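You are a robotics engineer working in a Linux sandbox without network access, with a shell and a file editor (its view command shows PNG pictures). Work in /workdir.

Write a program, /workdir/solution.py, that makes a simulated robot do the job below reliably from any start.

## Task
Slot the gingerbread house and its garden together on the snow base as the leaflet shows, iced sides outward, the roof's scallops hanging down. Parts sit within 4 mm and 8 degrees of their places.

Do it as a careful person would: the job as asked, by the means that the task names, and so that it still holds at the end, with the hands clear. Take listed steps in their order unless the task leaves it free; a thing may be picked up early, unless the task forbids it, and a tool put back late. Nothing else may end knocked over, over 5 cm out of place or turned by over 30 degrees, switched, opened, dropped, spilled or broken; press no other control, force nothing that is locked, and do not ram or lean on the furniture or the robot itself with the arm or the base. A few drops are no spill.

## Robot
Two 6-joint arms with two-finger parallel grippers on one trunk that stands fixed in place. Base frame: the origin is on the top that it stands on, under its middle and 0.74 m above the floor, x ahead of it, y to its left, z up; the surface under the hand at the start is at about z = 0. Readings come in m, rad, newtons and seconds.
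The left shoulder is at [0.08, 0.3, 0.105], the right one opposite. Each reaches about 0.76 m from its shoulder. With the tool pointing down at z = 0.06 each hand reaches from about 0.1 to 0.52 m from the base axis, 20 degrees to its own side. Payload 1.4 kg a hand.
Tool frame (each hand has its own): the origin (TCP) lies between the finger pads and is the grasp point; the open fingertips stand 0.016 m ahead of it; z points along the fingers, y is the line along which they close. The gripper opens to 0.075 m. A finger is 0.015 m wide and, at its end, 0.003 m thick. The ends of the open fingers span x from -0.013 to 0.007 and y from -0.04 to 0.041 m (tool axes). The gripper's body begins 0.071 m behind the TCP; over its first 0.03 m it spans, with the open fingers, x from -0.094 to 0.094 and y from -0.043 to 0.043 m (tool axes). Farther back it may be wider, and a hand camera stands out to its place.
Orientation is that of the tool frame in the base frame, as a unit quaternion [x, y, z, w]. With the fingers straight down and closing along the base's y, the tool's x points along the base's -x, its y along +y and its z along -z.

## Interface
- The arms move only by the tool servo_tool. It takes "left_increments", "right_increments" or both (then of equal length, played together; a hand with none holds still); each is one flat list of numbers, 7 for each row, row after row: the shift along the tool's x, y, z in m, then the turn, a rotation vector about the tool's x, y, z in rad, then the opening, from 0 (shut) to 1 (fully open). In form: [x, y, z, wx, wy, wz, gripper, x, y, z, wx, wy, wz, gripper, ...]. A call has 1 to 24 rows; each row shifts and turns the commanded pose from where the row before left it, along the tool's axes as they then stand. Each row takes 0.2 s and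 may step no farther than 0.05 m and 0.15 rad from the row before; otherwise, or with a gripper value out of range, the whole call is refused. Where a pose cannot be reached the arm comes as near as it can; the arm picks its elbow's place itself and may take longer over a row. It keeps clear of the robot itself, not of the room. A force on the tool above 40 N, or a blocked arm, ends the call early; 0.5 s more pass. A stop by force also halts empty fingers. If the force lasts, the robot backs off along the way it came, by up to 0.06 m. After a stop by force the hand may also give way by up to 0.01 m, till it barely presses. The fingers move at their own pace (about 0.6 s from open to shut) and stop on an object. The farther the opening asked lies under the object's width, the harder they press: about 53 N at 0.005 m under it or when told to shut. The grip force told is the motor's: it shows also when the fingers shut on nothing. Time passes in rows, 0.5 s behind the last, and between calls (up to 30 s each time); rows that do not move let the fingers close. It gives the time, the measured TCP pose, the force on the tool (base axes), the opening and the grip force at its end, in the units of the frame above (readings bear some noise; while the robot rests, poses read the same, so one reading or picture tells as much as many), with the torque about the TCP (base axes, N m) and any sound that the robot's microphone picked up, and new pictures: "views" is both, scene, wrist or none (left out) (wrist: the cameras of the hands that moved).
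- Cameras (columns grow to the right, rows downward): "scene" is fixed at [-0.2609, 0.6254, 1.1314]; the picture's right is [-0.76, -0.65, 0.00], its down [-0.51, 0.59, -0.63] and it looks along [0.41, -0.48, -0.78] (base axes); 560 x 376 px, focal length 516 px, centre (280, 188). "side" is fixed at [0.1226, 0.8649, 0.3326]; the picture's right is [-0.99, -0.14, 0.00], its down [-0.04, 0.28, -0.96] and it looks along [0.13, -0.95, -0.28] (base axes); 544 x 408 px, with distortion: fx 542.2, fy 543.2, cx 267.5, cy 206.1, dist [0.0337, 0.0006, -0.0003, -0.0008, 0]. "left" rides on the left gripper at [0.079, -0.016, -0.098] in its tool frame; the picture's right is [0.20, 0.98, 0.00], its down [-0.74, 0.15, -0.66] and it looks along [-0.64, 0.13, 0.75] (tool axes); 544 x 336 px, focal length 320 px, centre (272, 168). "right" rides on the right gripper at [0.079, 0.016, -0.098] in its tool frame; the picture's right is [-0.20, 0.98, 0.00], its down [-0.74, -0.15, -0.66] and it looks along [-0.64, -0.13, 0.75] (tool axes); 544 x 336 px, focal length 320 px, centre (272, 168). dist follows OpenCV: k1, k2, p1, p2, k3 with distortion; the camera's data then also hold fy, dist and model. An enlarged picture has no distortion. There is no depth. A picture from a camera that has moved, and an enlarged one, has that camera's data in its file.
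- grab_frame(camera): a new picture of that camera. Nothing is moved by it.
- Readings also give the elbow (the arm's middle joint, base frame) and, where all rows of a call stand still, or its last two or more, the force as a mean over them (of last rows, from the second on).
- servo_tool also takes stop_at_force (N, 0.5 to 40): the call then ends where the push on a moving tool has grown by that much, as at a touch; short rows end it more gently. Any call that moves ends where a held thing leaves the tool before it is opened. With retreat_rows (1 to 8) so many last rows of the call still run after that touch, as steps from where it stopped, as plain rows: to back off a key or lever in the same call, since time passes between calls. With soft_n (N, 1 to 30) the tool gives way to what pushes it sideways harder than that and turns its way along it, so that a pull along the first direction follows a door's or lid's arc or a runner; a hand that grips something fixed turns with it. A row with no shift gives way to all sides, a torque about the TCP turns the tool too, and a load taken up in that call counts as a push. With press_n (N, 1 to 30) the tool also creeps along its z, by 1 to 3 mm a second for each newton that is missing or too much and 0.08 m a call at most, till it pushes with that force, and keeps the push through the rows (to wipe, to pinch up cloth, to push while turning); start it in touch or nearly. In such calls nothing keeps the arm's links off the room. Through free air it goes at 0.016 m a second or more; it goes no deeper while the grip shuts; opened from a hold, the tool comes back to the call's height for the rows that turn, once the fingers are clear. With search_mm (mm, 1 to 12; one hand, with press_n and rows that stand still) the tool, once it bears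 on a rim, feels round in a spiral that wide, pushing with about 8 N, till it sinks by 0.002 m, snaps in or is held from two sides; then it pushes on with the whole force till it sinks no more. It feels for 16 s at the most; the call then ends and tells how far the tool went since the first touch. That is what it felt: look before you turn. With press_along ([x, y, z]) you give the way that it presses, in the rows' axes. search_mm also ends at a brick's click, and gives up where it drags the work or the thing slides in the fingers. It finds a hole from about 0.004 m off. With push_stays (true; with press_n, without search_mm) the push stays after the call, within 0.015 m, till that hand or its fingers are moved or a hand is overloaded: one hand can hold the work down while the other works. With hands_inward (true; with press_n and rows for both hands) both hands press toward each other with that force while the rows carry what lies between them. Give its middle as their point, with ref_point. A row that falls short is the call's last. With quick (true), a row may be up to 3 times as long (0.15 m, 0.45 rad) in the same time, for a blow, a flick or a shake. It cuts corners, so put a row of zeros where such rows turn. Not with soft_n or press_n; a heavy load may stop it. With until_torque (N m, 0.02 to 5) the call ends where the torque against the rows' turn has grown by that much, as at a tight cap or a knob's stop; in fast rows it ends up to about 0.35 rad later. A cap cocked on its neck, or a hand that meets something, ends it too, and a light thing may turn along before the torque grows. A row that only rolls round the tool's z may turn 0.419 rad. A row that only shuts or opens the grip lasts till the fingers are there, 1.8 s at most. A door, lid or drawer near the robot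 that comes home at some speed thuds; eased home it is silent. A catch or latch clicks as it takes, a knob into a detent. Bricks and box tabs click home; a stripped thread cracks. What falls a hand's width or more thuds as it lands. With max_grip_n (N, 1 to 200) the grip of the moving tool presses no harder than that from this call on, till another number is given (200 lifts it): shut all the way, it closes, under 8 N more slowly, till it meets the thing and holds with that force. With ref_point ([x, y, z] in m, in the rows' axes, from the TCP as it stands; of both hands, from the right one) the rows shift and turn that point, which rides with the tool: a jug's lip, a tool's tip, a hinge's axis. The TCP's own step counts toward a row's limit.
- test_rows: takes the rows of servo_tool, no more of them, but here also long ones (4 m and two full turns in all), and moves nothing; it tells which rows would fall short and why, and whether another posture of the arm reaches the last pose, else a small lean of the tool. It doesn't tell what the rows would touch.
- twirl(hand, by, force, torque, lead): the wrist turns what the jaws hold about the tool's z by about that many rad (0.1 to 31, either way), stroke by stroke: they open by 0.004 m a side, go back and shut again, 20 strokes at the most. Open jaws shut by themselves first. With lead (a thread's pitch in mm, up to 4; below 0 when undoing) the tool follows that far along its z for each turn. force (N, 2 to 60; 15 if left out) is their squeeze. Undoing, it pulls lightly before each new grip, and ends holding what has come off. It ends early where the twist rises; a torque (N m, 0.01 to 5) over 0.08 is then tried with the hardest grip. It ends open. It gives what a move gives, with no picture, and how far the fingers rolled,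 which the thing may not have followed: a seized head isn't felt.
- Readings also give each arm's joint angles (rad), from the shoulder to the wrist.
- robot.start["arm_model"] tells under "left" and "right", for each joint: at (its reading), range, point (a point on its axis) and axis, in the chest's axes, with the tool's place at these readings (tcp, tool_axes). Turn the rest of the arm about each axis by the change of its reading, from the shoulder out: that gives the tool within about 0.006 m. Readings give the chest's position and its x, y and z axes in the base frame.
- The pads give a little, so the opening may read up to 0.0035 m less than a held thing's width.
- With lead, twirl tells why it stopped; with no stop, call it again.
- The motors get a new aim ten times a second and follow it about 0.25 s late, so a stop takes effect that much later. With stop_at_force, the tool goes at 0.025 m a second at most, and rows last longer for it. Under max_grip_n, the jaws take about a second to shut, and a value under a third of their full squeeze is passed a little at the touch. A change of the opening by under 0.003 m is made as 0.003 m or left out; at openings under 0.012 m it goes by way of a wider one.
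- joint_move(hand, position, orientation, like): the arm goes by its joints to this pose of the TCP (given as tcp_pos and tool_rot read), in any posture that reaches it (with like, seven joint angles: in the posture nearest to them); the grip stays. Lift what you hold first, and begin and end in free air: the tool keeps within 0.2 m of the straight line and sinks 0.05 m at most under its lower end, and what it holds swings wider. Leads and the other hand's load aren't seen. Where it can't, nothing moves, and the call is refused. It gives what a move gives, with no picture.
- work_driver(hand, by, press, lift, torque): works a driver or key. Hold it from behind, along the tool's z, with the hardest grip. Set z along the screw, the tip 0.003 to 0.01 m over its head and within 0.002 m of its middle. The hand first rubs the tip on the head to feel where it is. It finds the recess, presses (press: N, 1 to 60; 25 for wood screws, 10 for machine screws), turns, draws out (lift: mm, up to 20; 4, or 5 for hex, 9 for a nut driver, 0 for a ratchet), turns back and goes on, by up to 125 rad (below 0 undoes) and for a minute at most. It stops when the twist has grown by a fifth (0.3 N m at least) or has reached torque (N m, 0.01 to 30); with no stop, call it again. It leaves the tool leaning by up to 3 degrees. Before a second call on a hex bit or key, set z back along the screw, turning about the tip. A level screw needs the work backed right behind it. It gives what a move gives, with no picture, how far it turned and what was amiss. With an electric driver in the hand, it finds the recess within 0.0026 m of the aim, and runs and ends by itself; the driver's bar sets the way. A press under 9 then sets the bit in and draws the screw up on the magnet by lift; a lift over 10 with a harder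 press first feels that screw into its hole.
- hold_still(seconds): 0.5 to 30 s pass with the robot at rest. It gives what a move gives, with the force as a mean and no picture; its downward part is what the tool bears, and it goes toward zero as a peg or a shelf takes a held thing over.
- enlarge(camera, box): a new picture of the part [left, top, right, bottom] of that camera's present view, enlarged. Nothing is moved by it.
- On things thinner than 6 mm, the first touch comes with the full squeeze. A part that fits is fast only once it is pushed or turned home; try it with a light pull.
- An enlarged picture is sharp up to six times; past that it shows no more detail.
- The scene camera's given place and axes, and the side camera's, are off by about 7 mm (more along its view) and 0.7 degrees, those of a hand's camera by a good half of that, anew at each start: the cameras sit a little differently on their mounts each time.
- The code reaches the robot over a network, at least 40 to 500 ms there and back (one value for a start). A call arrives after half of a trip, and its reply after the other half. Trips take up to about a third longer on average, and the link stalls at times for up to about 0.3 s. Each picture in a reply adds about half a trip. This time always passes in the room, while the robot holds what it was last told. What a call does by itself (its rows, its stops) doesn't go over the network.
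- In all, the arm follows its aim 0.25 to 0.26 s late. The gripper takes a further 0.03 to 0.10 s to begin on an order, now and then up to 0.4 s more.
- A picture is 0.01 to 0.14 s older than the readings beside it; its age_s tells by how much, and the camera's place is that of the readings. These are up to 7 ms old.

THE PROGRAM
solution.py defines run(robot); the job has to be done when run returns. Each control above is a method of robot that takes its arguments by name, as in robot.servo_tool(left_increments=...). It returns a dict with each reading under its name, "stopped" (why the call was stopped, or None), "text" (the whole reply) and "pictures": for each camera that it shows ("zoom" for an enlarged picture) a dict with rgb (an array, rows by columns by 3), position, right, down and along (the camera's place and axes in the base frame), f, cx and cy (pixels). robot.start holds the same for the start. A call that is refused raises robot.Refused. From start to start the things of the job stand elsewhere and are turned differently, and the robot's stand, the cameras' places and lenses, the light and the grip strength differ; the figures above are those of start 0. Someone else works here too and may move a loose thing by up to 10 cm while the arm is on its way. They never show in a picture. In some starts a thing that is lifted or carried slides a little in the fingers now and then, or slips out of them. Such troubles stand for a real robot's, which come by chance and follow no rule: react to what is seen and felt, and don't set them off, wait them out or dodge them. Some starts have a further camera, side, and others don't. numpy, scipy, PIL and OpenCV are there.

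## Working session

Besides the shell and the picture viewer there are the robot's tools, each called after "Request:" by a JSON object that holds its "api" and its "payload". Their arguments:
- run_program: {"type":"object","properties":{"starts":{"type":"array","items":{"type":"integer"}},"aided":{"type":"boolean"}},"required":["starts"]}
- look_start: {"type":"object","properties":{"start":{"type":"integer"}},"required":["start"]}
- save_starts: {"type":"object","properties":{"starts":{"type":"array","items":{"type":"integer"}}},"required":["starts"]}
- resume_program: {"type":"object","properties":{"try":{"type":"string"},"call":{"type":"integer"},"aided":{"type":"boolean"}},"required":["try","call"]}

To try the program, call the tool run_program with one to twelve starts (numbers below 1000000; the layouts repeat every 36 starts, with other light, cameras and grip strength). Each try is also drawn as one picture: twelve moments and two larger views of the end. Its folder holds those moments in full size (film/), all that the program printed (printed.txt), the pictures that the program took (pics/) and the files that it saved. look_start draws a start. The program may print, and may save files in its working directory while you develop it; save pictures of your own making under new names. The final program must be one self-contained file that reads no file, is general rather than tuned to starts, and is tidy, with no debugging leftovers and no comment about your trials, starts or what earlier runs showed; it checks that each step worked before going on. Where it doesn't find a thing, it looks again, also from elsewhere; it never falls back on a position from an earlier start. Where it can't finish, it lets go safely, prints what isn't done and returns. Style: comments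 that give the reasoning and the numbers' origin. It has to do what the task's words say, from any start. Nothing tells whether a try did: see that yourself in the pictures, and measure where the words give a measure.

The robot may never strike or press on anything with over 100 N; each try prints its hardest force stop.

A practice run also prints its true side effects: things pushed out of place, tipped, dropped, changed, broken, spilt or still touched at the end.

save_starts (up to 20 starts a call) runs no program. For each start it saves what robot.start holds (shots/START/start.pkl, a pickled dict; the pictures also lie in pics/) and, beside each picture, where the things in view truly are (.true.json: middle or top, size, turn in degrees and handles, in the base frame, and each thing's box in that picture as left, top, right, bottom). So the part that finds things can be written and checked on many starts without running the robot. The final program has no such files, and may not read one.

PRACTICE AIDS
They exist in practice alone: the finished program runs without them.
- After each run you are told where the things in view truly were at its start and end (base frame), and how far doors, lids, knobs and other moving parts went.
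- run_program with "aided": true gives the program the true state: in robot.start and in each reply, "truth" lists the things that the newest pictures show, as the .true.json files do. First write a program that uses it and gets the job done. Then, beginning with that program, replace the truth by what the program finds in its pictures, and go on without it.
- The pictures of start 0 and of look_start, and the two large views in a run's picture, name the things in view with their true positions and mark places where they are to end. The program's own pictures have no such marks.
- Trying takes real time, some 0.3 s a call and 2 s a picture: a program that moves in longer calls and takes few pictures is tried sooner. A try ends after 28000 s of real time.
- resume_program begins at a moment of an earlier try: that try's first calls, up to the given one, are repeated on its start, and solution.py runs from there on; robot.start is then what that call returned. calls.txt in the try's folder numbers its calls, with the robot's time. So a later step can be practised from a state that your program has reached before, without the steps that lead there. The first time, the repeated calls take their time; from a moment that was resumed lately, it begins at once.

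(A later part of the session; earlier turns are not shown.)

```bash
cd /workdir/dev; ls; wc -l kin.py shape.py vision.py model.py arm.py plan.py cell.py job.py dbg.py x.py off.py build.py; cat build.py; cat dbg.py x.py
```

```text
arm.py
build.py
cal.py
calp.py
cell.py
dbg.py
job.py
kin.py
lg.sh
model.py
off.py
old
plan.py
sh.py
shape.py
t.py
tc.py
v.py
vision.py
x.py
   111 kin.py
   205 shape.py
   391 vision.py
   137 model.py
   279 arm.py
   149 plan.py
   305 cell.py
   393 job.py
   129 dbg.py
     4 x.py
    20 off.py
    16 build.py
  2139 total
import sys,re
mods=['kin','shape','vision','model','arm','plan','cell','job']+sys.argv[1:]
head='''from contextlib import contextmanager, suppress

import cv2
import numpy as np
from scipy.sparse.csgraph import dijkstra
from scipy.spatial.distance import cdist
from scipy.spatial.transform import Rotation as Rot
'''
out=head
for m in mods:
    s=open(f'/workdir/dev/{m}.py').read()
    out+='\n\n'+s.split('#--\n',1)[1].strip('\n')+'\n'
open('/workdir/solution.py','w').write(out)
print(len(out.splitlines()),'lines')
from job import *
#--
import pickle,time,os,sys,traceback,copy
np.set_printoptions(precision=1,suppress=True,linewidth=220)
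LOG=[];NF=[0];T0=time.time()
def say(*a):
    with open('log.txt','a') as f: print('[%d %.0f]'%(CALLS[0],time.time()-T0),*a,file=f)
CALLS=[0]
class Rec:
    def __init__(s,robot): s.r=robot;s.start=robot.start;s.Refused=robot.Refused;s.last=None
    def __getattr__(s,n):
        if n.startswith('__'): raise AttributeError(n)
        def f(**k):
            CALLS[0]+=1
            r=getattr(s.r,n)(**k);s.last=r
            LOG.append((CALLS[0],n,k,{a:b for a,b in r.items() if a!='pictures'}))
            if r.get('stopped') or 'sound' in r['text'] or 'heard' in r['text']: say('REPLY',r.get('stopped'),[l for l in r['text'].splitlines() if 'sound' in l or 'heard' in l])
            return r
        return f
def overlay(fit,k=0,scale=1.5):
    p=fit.probes[k];v=p.view
    im=cv2.resize(np.ascontiguousarray(v.rgb[:,:,::-1]),None,fx=scale,fy=scale,interpolation=cv2.INTER_CUBIC)
    if len(p.px):
        at=p.linearise([])[0];found,score=p.peaks(at,1.0)
        good=(score>0.65)&(np.abs(found-at)<1.2)
        for q,g in zip(p.px+p.normal*at[:,None],good):
            cv2.circle(im,tuple(np.rint(((q+0.5)*scale-0.5)*16).astype(int)),14,(0,255,0) if g else (255,0,255),-1,cv2.LINE_AA,4)
    return im
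def dump(obj,name):
    class P(pickle.Pickler):
        def persistent_id(s,o):
            if isinstance(o,Rec) or type(o).__name__=='FakeRobot': return 'robot'
            for k,v in NAMED.items():
                if o is v: return k
        def reducer_override(s,o):
            if type(o) is View: return (_mkview,({k:v for k,v in o.__dict__.items() if k not in('log','mount')},),{'mount':o.mount})
            return NotImplemented
    with open(name,'wb') as f: P(f).dump(obj)
def _mkview(d):
    v=View.__new__(View);v.__dict__.update(d);v.log=np.log(v.rgb.astype(np.float32)+12);return v
NAMED={**{'S_'+k:v for k,v in SHAPES.items()},'POLE':POLE,'ROOM':ROOM,**{'L%d'%k:v for k,v in LINK_SHAPES.items()},**{'c_'+c.__name__:c for c in(Thing,View,Tie,Shape,Arm,Cell,Grasps,Balls,Builder,Place,Leg)},'BLANKET':BLANKET,'mk':_mkview}
def load(name,robot):
    class U(pickle.Unpickler):
        def persistent_load(s,k): return robot if k=='robot' else NAMED[k]
    with open(name,'rb') as f: o=U(f).load()
    for c in o:
        if isinstance(c,Cell): c.arms['left'].partner,c.arms['right'].partner=c.arms['right'],c.arms['left']
    return o
_fit=Cell.fit;FITS=[]
_run=Fit.run
def run_(s): FITS.append(s);return _run(s)
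Fit.run=run_
SAVE=[True]
def save_fit(f,n):
    if not SAVE[0]: return
    ims=[overlay(f,i,1.0) for i in range(len(f.probes))];H=max(i.shape[0] for i in ims)
    cv2.imwrite('f%03d.jpg'%n,np.hstack([np.pad(i,((0,H-i.shape[0]),(0,0),(0,0))) for i in ims]))
def fit_(self,views,focus=None,*a,**k):
    NF[0]+=1
    if SAVE[0]: dump((self,views,(focus,)+a,k),'f%03d.pkl'%NF[0])
    self.scenery();before={arm.hand:arm.tool() for arm in self.arms.values()};seats={h:x.seat for h,x in self.arms.items()}
    del FITS[:];t=time.time();r=_fit(self,views,focus,*a,**k)
    f=FITS[-1] if len(FITS)>1 and abs(FITS[-1].support(focus.thing)-r)<1e-9 else FITS[0]
    s='fit %d %.1fs x%d%s share %.2f'%(NF[0],time.time()-t,len(FITS),'W' if f is not FITS[0] else '',r)
    for v in views: s+=' | %s f%.0f %.2f d%s'%(v.mount.name,v.f,f.support(view=v),twist(inv(before[v.mount.name])@v.mount.T)*1e3 if v.mount.name in before else '')
    for th in f.free:
        if th.name in SHAPES: s+='\n      %s %.2f at %s sd %s'%(th.name,f.support(th),show(th.T),np.sqrt(np.diag(f.spread(th)))*1e3)
    for h,x in self.arms.items():
        if x.held:
            d=twist(x.seat@inv(seats[h]))*1e3;s+=' seat d%s'%d
            if np.linalg.norm(d[:3])>2.5 or abs(d[4])>50: say('SEATJUMP',NF[0],d,'share %.2f'%r)
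    say(s);save_fit(f,NF[0])
    return r
_polish=Cell.polish
def polish_(self,focus,snaps):
    NF[0]+=1;del FITS[:];r=_polish(self,focus,snaps)
    f=FITS[-1] if len(FITS)>1 and abs(FITS[-1].support(focus.thing)-r)<1e-9 else FITS[0]
    say('polish',NF[0],focus.thing.name,'%.2f'%r,'x%d'%len(FITS),show(focus.thing.T));save_fit(f,NF[0]);return r
def show(T): return '%s %s'%(T[:3,3]*1e3,Rot.from_matrix(T[:3,:3]).as_euler('xyz',degrees=True))
def install(): Cell.fit=fit_;Cell.polish=polish_
def checkpoint(obj,tag):
    dump((CALLS[0],obj),'c_%s.pkl'%tag);say('CHECKPOINT',tag,'call',CALLS[0])
def resume(path,robot):
    n,obj=load(path,robot);CALLS[0]=n;return obj
def guarded(main):
    def run(robot):
        install()
        try: main(Rec(robot))
        except Exception: say(traceback.format_exc());print(traceback.format_exc()[-600:])
        pickle.dump(LOG,open('calls.pkl','wb'))
    return run

def trace(cls,*names):
    for n in names:
        def wrap(f,n=n):
            def g(self,*a,**k):
                c=CALLS[0]
                try: r=f(self,*a,**k)
                except Exception as e:
                    say('  !',n,type(e).__name__,[getattr(x,'name',x) for x in e.args]);raise
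                arm=self if isinstance(self,Arm) else a[0] if a and isinstance(a[0],Arm) else a[0].arm if a and isinstance(a[0],Leg) else None
                t=''
                if arm is not None:
                    t=arm.hand+' tcp '+show(arm.tool())+' open %.1f F%.1f'%(arm.opening*1e3,arm.squeeze)
                    if arm.held and PLACE:
                        P=arm.tool()@arm.seat;G=PLACE[0].goal();tips=TIPS[PLACE[0].kind]
                        t=arm.hand[0]+' tips %s rot %s F%.1f f%s'%(np.array2string(((move(P,tips)-move(G,tips))*1e3).ravel()),np.degrees(twist(P@inv(G))[3:]),arm.squeeze,arm.force)
                elif a and isinstance(a[0],Thing): t=a[0].name+' '+show(a[0].T)
                elif a and isinstance(a[0],Place): t=a[0].name+' '+(show(a[0].part.T) if a[0].part else 'EMPTY')
                out='' if r is None or isinstance(r,(dict,Fit,View)) else r.name if isinstance(r,Place) else '%.2f'%r if isinstance(r,float) else r
                if isinstance(r,Leg): out='%s %s -> %s grasp %s w%.0f'%(r.arm.hand,show(r.part.T),r.place.name+' '+show(r.place.T),show(r.grasp),r.width*1e3)
                say('  >',n,'(%d)'%(CALLS[0]-c),t,out)
                return r
            return g
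        setattr(cls,n,wrap(getattr(cls,n)))
PLACE=[]
def full_trace():
    trace(Builder,'next_leg','approach','take','look','bring','insert','deliver','inspect','confirm','fill','spot','find','likeness')
    trace(Arm,'pinch','dip')
    b0=Builder.bring
    def bring(s,leg,place): PLACE[:]=[place];return b0(s,leg,place)
    Builder.bring=bring
    c0=Builder.carry
    def carry(s,leg): del PLACE[:];return c0(s,leg)
    Builder.carry=carry
    f0=Builder.fill
    def fill(s,place):
        say('=====',place.name);checkpoint((s,),'%02d'%s.places.index(place));return f0(s,place)
    Builder.fill=fill
from dbg import *
#--
full_trace()
run=guarded(run)
```

```bash
cd /workdir/dev; cat job.py
```

```text
from cell import *
#--
# ---------------------------------------------------------------------------------------------------------------
# The job: the leaflet's places, and how a part is taken, carried, slotted in and checked.
# ---------------------------------------------------------------------------------------------------------------
# The points of each kind of part (mm) that have to find their way into a slot, or over a peg.
TIPS = {kind: np.array([(0, -u, 0), (0, u, 0)]) / 1000
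        for kind, u in dict(wall=70, roof=52, door=45, window=45, tree=14, man=14, fence=30, chimney=12, stick=0, gumdrop=0).items()}
TIPS['ridge'] = np.array([(-0.052, 0, 0), (0.052, 0, 0)])
GRASPS = {kind: Grasps(kind) for kind in SKINS}
REGRIP = 1.5  # the cost of one more pick and place, on the scale of grasp_costs
CLEARINGS = [(245, -340), (310, -340), (280, -200), (420, 390)]  # bare spots on the mat (mm)
SEATED = [0.002, 0.002, 0.002, 0.03, 0.08, 0.03]  # the spread of a part that has just been let go
NUDGED = [0.0008, 0.0008, 0.0003, 0.005, 0.015, 0.01]  # and how far it may have been pushed since it was inspected


class Lost(Exception):
    """A part (the argument) is not where it was thought to be."""


class Place:
    """Where a part is to go. `entry`: the height above it (mm) at which the part has to find its slot.
    `anchors`: points in the part's frame (mm) and the places of the parts that take them. `over`: places that it shuts in."""

    def __init__(self, name, kind, T, entry, anchors=(), over=()):
        self.name, self.kind, self.T, self.anchors = name, kind, T, anchors
        self.entry, self.rise = entry / 1000, entry / 1000 + 0.014
        # From this height on the part is let go. In a plain slot it falls home by itself, where a push might snap it.
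        self.near = 0.0055 if entry and not anchors else 0.004
        self.carriers = list(dict.fromkeys(place for _, place in anchors))
        self.needs = self.carriers + list(over)
        self.part = self.seen = None

    def ties(self):
        return [Tie(place.part, None, place.seen, NUDGED) for place in self.carriers]

    def goal(self):
        """The place, shifted and turned about the upright to where the parts that carry it truly stand."""
        if not self.anchors:
            return self.T
        drawn = move(self.T, np.array([point for point, place in self.anchors]) / 1000)
        true = np.array([move(place.part.T @ inv(place.T), p) for p, (_, place) in zip(drawn, self.anchors)])
        a, b = ((p - p.mean(0)) @ (1, 1j, 0) for p in (drawn, true))
        return shift(true.mean(0)) @ turn(2, np.angle(np.vdot(a, b))) @ shift(-drawn.mean(0)) @ self.T

    def holds(self, part):
        """Whether the part sits here as closely as the task asks: its tips and middle within 4 mm, and not tilted."""
        points = np.vstack([TIPS[self.kind], part.shape.middle])
        miss = np.linalg.norm(move(part.T @ GRASPS[self.kind].symmetries, points) - move(self.T, points), axis=2)
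        return miss.max(1).min() < 0.004 and part.T[:3, 2] @ self.T[:3, 2] > np.cos(np.radians(7))


def leaflet():
    """The places, in the leaflet's order."""
    walls = [Place(f'{name} wall', 'wall', at(HOUSE_X, HOUSE_Y + 45 * s, SLOT_Z, -90 * s), 10) for name, s in SIDE.items()]
    gables = [Place(f'{kind} gable', kind, at(HOUSE_X + 52 * s, HOUSE_Y, SNOW_Z, 90 + 90 * s), 60,
                    [((0, -45 * s, 35), walls[0]), ((0, 45 * s, 35), walls[1])]) for kind, s in (('window', 1), ('door', -1))]
    slope = shift(-LUG / 1000, 0, (SLOPE - LUG) / 1000) @ turn(1, np.pi / 4) @ shift(-0.0035, 0, 0)
    roofs = [Place(f'{name} roof', 'roof', at(HOUSE_X, HOUSE_Y, SNOW_Z, -90 * s) @ slope, 0,
                   [((0, 52 * s, 0), gables[0]), ((0, -52 * s, 0), gables[1])]) for name, s in SIDE.items()]
    top = SNOW_Z + SHOULDER
    ridge = Place('ridge', 'ridge', at(HOUSE_X, HOUSE_Y, top), 11.7, [((52, 0, 10), gables[0]), ((-52, 0, 10), gables[1])], roofs)
    sweets = [Place(name, name.split()[-1], at(HOUSE_X + x, HOUSE_Y, top + 8), 6, [((d, 0, 0), ridge) for d in (-9, 9)])
              for name, x in (('back gumdrop', 31), ('front gumdrop', -31), ('chimney', 0))]
    garden = [Place(name, name.split()[-1], at(x, HOUSE_Y + y, SLOT_Z), 10)
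              for name, x, y in (('left stick', 302, 26), ('right stick', 302, -26), ('tree', 288, 72), ('man', 288, -72),
                                 ('left fence', 238, 60), ('right fence', 238, -60))]
    return walls + gables + roofs + [ridge] + sweets + garden


class Leg:
    """One pick and place. The part is held by its grasp c; `symmetry` tells which way round at either end."""

    def __init__(self, arm, part, origin, place, c, symmetry):
        grasps = GRASPS[part.name]
        self.arm, self.part, self.origin, self.place = arm, part, origin, place
        self.grasp, self.end = grasps.poses[symmetry[0], c], place.goal() @ grasps.poses[symmetry[1], c]
        self.width, self.opening, self.back = grasps.width[c], grasps.opening[c], grasps.back[c]


class Builder(Cell):
    def __init__(self, robot):
        super().__init__(robot)
        self.places = leaflet()
        self.lost = [self.unseen(kind) for kind in SWEETS]

    @staticmethod
    def unseen(kind):
        """A part that is yet to be found. The search for it begins in front of the right arm."""
        return Thing(kind, SHAPES[kind], at(330, -300, 0))

    def seek(self, part):
        likely = [part.T] + [place.T for place in (*self.places, *self.rests(part)) if place.kind == part.name]
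        if self.find(part, np.array(likely)):
            self.parts.append(part)

    def rests(self, part):
        """Free places where a part can be stood down to be gripped anew."""
        kind, entry = part.name, 21 - RACK_Z
        if kind in SWEETS:
            poses, entry = [at(x, y, MAT_Z, yaw) for x, y in CLEARINGS for yaw in (0, 45)], 0
        elif kind in ('ridge', 'stick'):
            poses, entry = [T for name, T in RACKED if name == kind], 15 * (kind == 'stick')
        else:
            half = min(part.shape.high[1] * 1000, 75)
            poses = [at(x, y, RACK_Z, yaw) for x, y, length, slot in RACKS if slot > half for yaw in (0, 180)]
        others = [other for other in self.parts if other is not part]
        return [Place('rest', kind, T, entry) for T in poses if gaps(move(T, SKINS[kind]), np.zeros(1), others) > 0.002]

    def plan(self, part, place, rests, daring):
        """The cost of the best way to get a part to its place by way of any rests, and that way's first leg.
        `daring` adds chance to the costs, so that other grasps get their turn when one has failed."""
        grasps, arms, things = GRASPS[part.name], list(self.arms.values()), self.fixtures(part)
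        entry = place.entry * 1000 if self.is_near(part, place) else 21 - RACK_Z
        stops = [Place('origin', part.name, part.T, entry), place, *rests]
        costs = np.array([[grasp_costs(arm, stop.goal() @ grasps.poses, grasps.back, grasps.opening, stop.rise, things)
                           for arm in arms] for stop in stops])
        legs = costs.min(2)[:, None] + costs.min(2) + grasps.cost + RANDOM.uniform(0, daring, grasps.cost.shape) + REGRIP
        total, following = dijkstra(legs.min((2, 3)), indices=1, return_predecessors=True)
        if np.isinf(total[0]):
            return np.inf, None
        stop = following[0]
        a, c = np.unravel_index(legs[0, stop].argmin(), legs.shape[2:])
        return total[0], Leg(arms[a], part, stops[0], stops[stop], c, costs[[0, stop], a, :, c].argmin(1))

    @staticmethod
    def is_near(part, place):
        return np.linalg.norm((part.T - place.T)[:3, 3] * (1, 1, 0.3)) < 0.025

    def spares(self, place):
        """The parts that could fill a place. One that sits badly in it comes before all others."""
        parts = [part for part in self.parts if part.name == place.kind and all(part is not other.part for other in self.places)]
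        return [part for part in parts if self.is_near(part, place)] or parts

    def next_leg(self, place, daring):
        if not self.spares(place):
            self.snapshots = []
            self.seek(self.unseen(place.kind))
        parts = self.spares(place)
        if not parts:
            raise Stopped('its part is not to be found')
        ways = [self.plan(part, place, [], daring) for part in parts]
        # A regrip is thought about only if the straight way costs more than the regrip alone would.
        if min(cost for cost, leg in ways) > 2 * REGRIP + 1:
            ways = [self.plan(part, place, self.rests(part), daring) for part in parts]
        leg = min(ways, key=lambda way: way[0])[1]
        if leg is None:
            raise Stopped('no grasp reaches both the part and its place')
        return leg

    def approach(self, leg):
        """Brings the open hand in front of the part, and makes sure that the part is still there."""
        arm, part = leg.arm, leg.part
        ends = [part.T @ leg.grasp, leg.end]
        self.park(arm.partner, self.needs(arm, ends + [arm.withdrawn(T, leg.back) for T in ends]))
        arm.open_to(leg.opening)
        self.travel(arm, arm.joints(arm.withdrawn(ends[0], leg.back)))
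        view = self.picture(arm.hand)
        if self.fit([view], self.resting(part)) < SEEN and self.likeness(part, [(view, self.hiders())]) < 0.1:
            raise Lost(part)
        if np.linalg.norm(move(part.T - leg.origin.T, part.shape.middle)) > 0.005:
            raise Stopped('the part has moved')
        arm.settle(arm.withdrawn(part.T @ leg.grasp, leg.back), np.zeros(3), 0.002, 3)

    def take(self, leg):
        arm, part, grasp = leg.arm, leg.part, leg.grasp
        arm.slide(part.T @ grasp)
        self.fit([self.picture(arm.hand)], self.resting(part))
        arm.settle(part.T @ grasp, np.zeros(3), 0.0012)
        # Gingerbread may snap from about 9 N on, so it gets 3.5 to 7 N. A gumdrop dents from 7 N on and tapers,
        # so it is felt for in small steps. Squeezes are in mm.
        if part.name == 'gumdrop':
            squeezes, least = np.arange(1, 3.6, 0.5), 1.8
        elif leg.width < 0.0075:
            squeezes, least = (0.5, 0.5, 0.5, 0.5, 0.8, 0.8), 3.5
        else:
            squeezes, least = (0.7, 1.15, 1.15, 1.15, 1.5), 3.5
        for squeeze in squeezes:
            if arm.pinch(leg.width, squeeze / 1000) > least:
                break
            arm.open_to(leg.opening)
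        else:
            raise Lost(part)
        # The pads centre the part and turn it flat between them.
        off = twist(inv(arm.tool()) @ part.T @ grasp) * (1, 0, 1, 0, 1, 0)
        arm.held, arm.seat = part, screw(off) @ inv(grasp)
        # A part that leans in its slot comes out along its own height.
        up = part.T[:3, 2] if part.T[2, 2] > 0.97 else np.array([0, 0, 1])
        arm.slide(shift(leg.origin.rise * up) @ arm.tool())

    def pictures(self, arm, points):
        """The working hand's view, and the other's: whole, to tell where it is, and enlarged."""
        views = [self.picture(arm.hand), self.picture(arm.partner.hand, points)]
        return views + [self.picture(arm.partner.hand)] if views[1].f > 1.1 * arm.partner.lens['f'] else views

    def look(self, arm, place=None, touching=False):
        """Sees how the part sits in the fingers, where it may slide and swivel, and how it stands to its place."""
        self.scenery()
        part = arm.held
        if place:
            points = np.vstack([move(T, SKINS[part.name]) for T in (part.T, place.goal())])
            views, ties, slip = self.pictures(arm, points), place.ties(), 0.001
        else:
            views, ties, slip = [self.picture(arm.hand)], [], 0.002
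        focus = Tie(part, arm.body, arm.seat, [slip, 0.0003, slip, 0.004, 20 * slip, 0.004], inv(arm.seat))
        if self.fit(views, focus, ties, arm if touching else None) < SEEN and arm.squeeze < 1:
            raise Lost(part)

    def bring(self, leg, place):
        """Carries the held part over its place and brings the other hand's camera to watch from the side."""
        arm, goal, skin = leg.arm, place.goal(), SKINS[place.kind]
        tool = goal @ inv(arm.seat)
        blockers = self.needs(arm, [tool, arm.withdrawn(tool, leg.back)])
        self.park(arm.partner, blockers)
        self.travel(arm, arm.joints(shift(0, 0, place.rise) @ tool))
        self.look(arm)
        sight = goal[:3, 3] - (tool @ arm.eye)[:3, 3]
        aside = np.array([sight[1], -sight[0], 0]) / np.hypot(*sight[:2])
        foot = move(shift(0, 0, place.entry + 0.004) @ goal, skin[skin[:, 2] < 0.001])
        self.watch(arm.partner, foot[::len(foot) // 8 + 1], np.array([aside, -aside]) + (0, 0, 0.6), blockers)

    @staticmethod
    def heights(arm, place):
        """How far the tips of the held part are above their places."""
        tips = TIPS[place.kind]
        return (move(arm.tool() @ arm.seat, tips) - move(place.goal(), tips))[:, 2]

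    @staticmethod
    def above(arm, place, height):
        """The tool's pose that holds the part at this height over its place."""
        return shift(0, 0, height) @ place.goal() @ inv(arm.seat)

    def insert(self, arm, place):
        """Gets the held part into its slot. It won't slide in from the rim, so a miss means a new aim."""
        entry = place.entry
        for _ in range(8):
            with suppress(Stopped):
                hover = self.above(arm, place, entry + 0.007)
                arm.slide(hover)
                arm.settle(hover, arm.seat[:3, 3], 0.002, 3)
                arm.relax()
                for _ in range(2):
                    self.look(arm, place)
                    arm.align(self.above(arm, place, entry), move(arm.seat, TIPS[place.kind]), 0.0004)
                arm.dip(self.heights(arm, place).max() - max(entry - 0.006, -0.001), arm.seat[:3, 3])
                self.look(arm, place, touching=True)
                if self.heights(arm, place).max() < max(entry - 0.0015, place.near) and self.lower(arm, place):
                    return True
        arm.slide(self.above(arm, place, place.rise))
        return False

    def lower(self, arm, place):
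        """Takes the part nearly home, in stages that are too short to press hard if it catches."""
        last = np.inf
        while (heights := self.heights(arm, place)).max() > place.near:
            if heights.max() > last - 0.001:
                return False
            last = heights.max()
            arm.slide(self.above(arm, place, max(heights.min() - 0.011, 0.001)), 0.002)
            self.look(arm, place, touching=True)
        return True

    def deliver(self, leg):
        """Puts the held part in its place. If that fails it goes back where it came from, or to a rest."""
        arm, part = leg.arm, leg.part
        symmetries = GRASPS[part.name].symmetries
        for place in (leg.place, leg.origin, *self.rests(part)):
            with suppress(Stopped):
                self.look(arm)
                costs = grasp_costs(arm, place.goal() @ symmetries @ inv(arm.seat), leg.back, leg.opening, place.rise,
                                    self.fixtures(part), strict=False)
                if np.isfinite(costs.min()):
                    arm.seat = arm.seat @ inv(symmetries[costs.argmin()])
                    self.bring(leg, place)
                    if self.insert(arm, place):
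                        return place
        # The last resort is to lower it till it nearly touches whatever is below.
        poses = shift(np.outer(np.arange(0, 0.4, 0.002), (0, 0, -1))) @ arm.tool()
        q = arm.joints(poses)
        q = q[np.cumprod(slack(q) > 0) > 0]
        arm.slide(poses[np.cumprod(clearance(arm, q[1:], arm.opening, self.obstacles(arm), arm.load()) > 0.001).sum()])
        raise Stopped('the part could not be put anywhere')

    def carry(self, leg):
        """Carries out a leg, and tells where the part was put. Whatever happens, the hand ends open and drawn back."""
        arm, self.snapshots = leg.arm, []
        self.approach(leg)
        try:
            self.take(leg)
            place = self.deliver(leg)
        finally:
            self.scenery()
            arm.held = None
            arm.open_to(leg.opening)
            with suppress(NoWay):
                arm.slide(arm.withdrawn(arm.tool(), leg.back))
        leg.part.T = place.goal()
        return place

    def inspect(self, arm, place):
        """Sees where a part has come to rest, with both cameras as they stand, and from closer if that isn't convincing."""
        part = place.part
        share = self.fit(self.pictures(arm, move(part.T, SKINS[part.name])), Tie(part, None, part.T, SEATED), place.ties())
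        for seen in [place] + place.carriers:
            seen.seen = seen.part.T
        if share < SEEN or not place.holds(part):
            self.confirm(place)

    def confirm(self, place):
        """Takes a second opinion. A part that was felt to go in counts as placed unless the pictures speak against it."""
        part, self.snapshots = place.part, []
        self.study(part)
        part.T = place.goal() if place.holds(part) else part.T
        if self.polish(Tie(part, None, part.T, SEATED), self.snapshots) > SEEN:
            place.seen = part.T
            place.part = part if place.holds(part) else None
        elif self.likeness(part, self.snapshots) < -0.05:
            place.part = None
            raise Lost(part)
        else:
            part.T = place.seen = place.goal()

    @contextmanager
    def trying(self, step):
        """Tells of a step that fails, and lets the work go on."""
        try:
            yield
        except Lost as lost:
            part, self.snapshots = lost.args[0], []
            print(f'{step}: the {part.name} is not where it should be')
            self.parts.remove(part)
            self.lost.append(part)
        except (Stopped, self.robot.Refused, np.linalg.LinAlgError) as trouble:
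            print(f'{step}: {trouble}')

    def fill(self, place):
        """A place takes one or two legs if all goes well; the others are for what goes wrong."""
        for count in range(8):
            with self.trying(place.name):
                while self.lost:
                    self.seek(self.lost[0])
                    del self.lost[0]
                leg = self.next_leg(place, 0.3 * max(count - 1, 0))
                if self.carry(leg) is place:
                    place.part, place.seen = leg.part, leg.part.T
                    self.inspect(leg.arm, place)
            if place.part:
                return

    def review(self):
        """Looks at the work from all round, since a later step may have upset an earlier one."""
        self.snapshots = []
        corners = np.array([(0.24, -0.05, 0.03), (0.24, 0.1, 0.03), (0.45, 0.025, 0.16)])
        for arm in self.arms.values():
            self.park(arm.partner)
            for facing in ((-1, 0.4 * SIDE[arm.hand], 1), (0.1, SIDE[arm.hand], 0.9)):
                self.snapshot(arm, corners, [facing], (0.27, 0.4))
        overview = self.snapshots
        for place in reversed(self.places):
            if part := place.part:
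                with self.trying(place.name):
                    share = self.polish(Tie(part, None, part.T, NUDGED), overview)
                    if not place.holds(part) or share < SEEN and self.likeness(part, overview) < -0.05:
                        self.confirm(place)

    def is_open(self, place):
        """Whether a place is empty, all that it needs is there, and nothing has been built on it."""
        built_on = any(other.part and place in other.needs for other in self.places)
        return not place.part and not built_on and all(need.part for need in place.needs)

    def build(self):
        self.wake()
        with self.trying('survey'):
            self.survey()
        for _ in range(3):
            for place in self.places:
                if self.is_open(place):
                    self.fill(place)
            with self.trying('review'):
                self.review()
            if not any(map(self.is_open, self.places)):
                return


def run(robot):
    builder = Builder(robot)
    with builder.trying('start'):
        builder.build()
        for arm in builder.arms.values():
            with builder.trying('parking'):
                builder.park(arm)
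    undone = [place.name for place in builder.places if not place.part]
    print('Not done: ' + ', '.join(undone) if undone else 'The house and its garden stand.')
```

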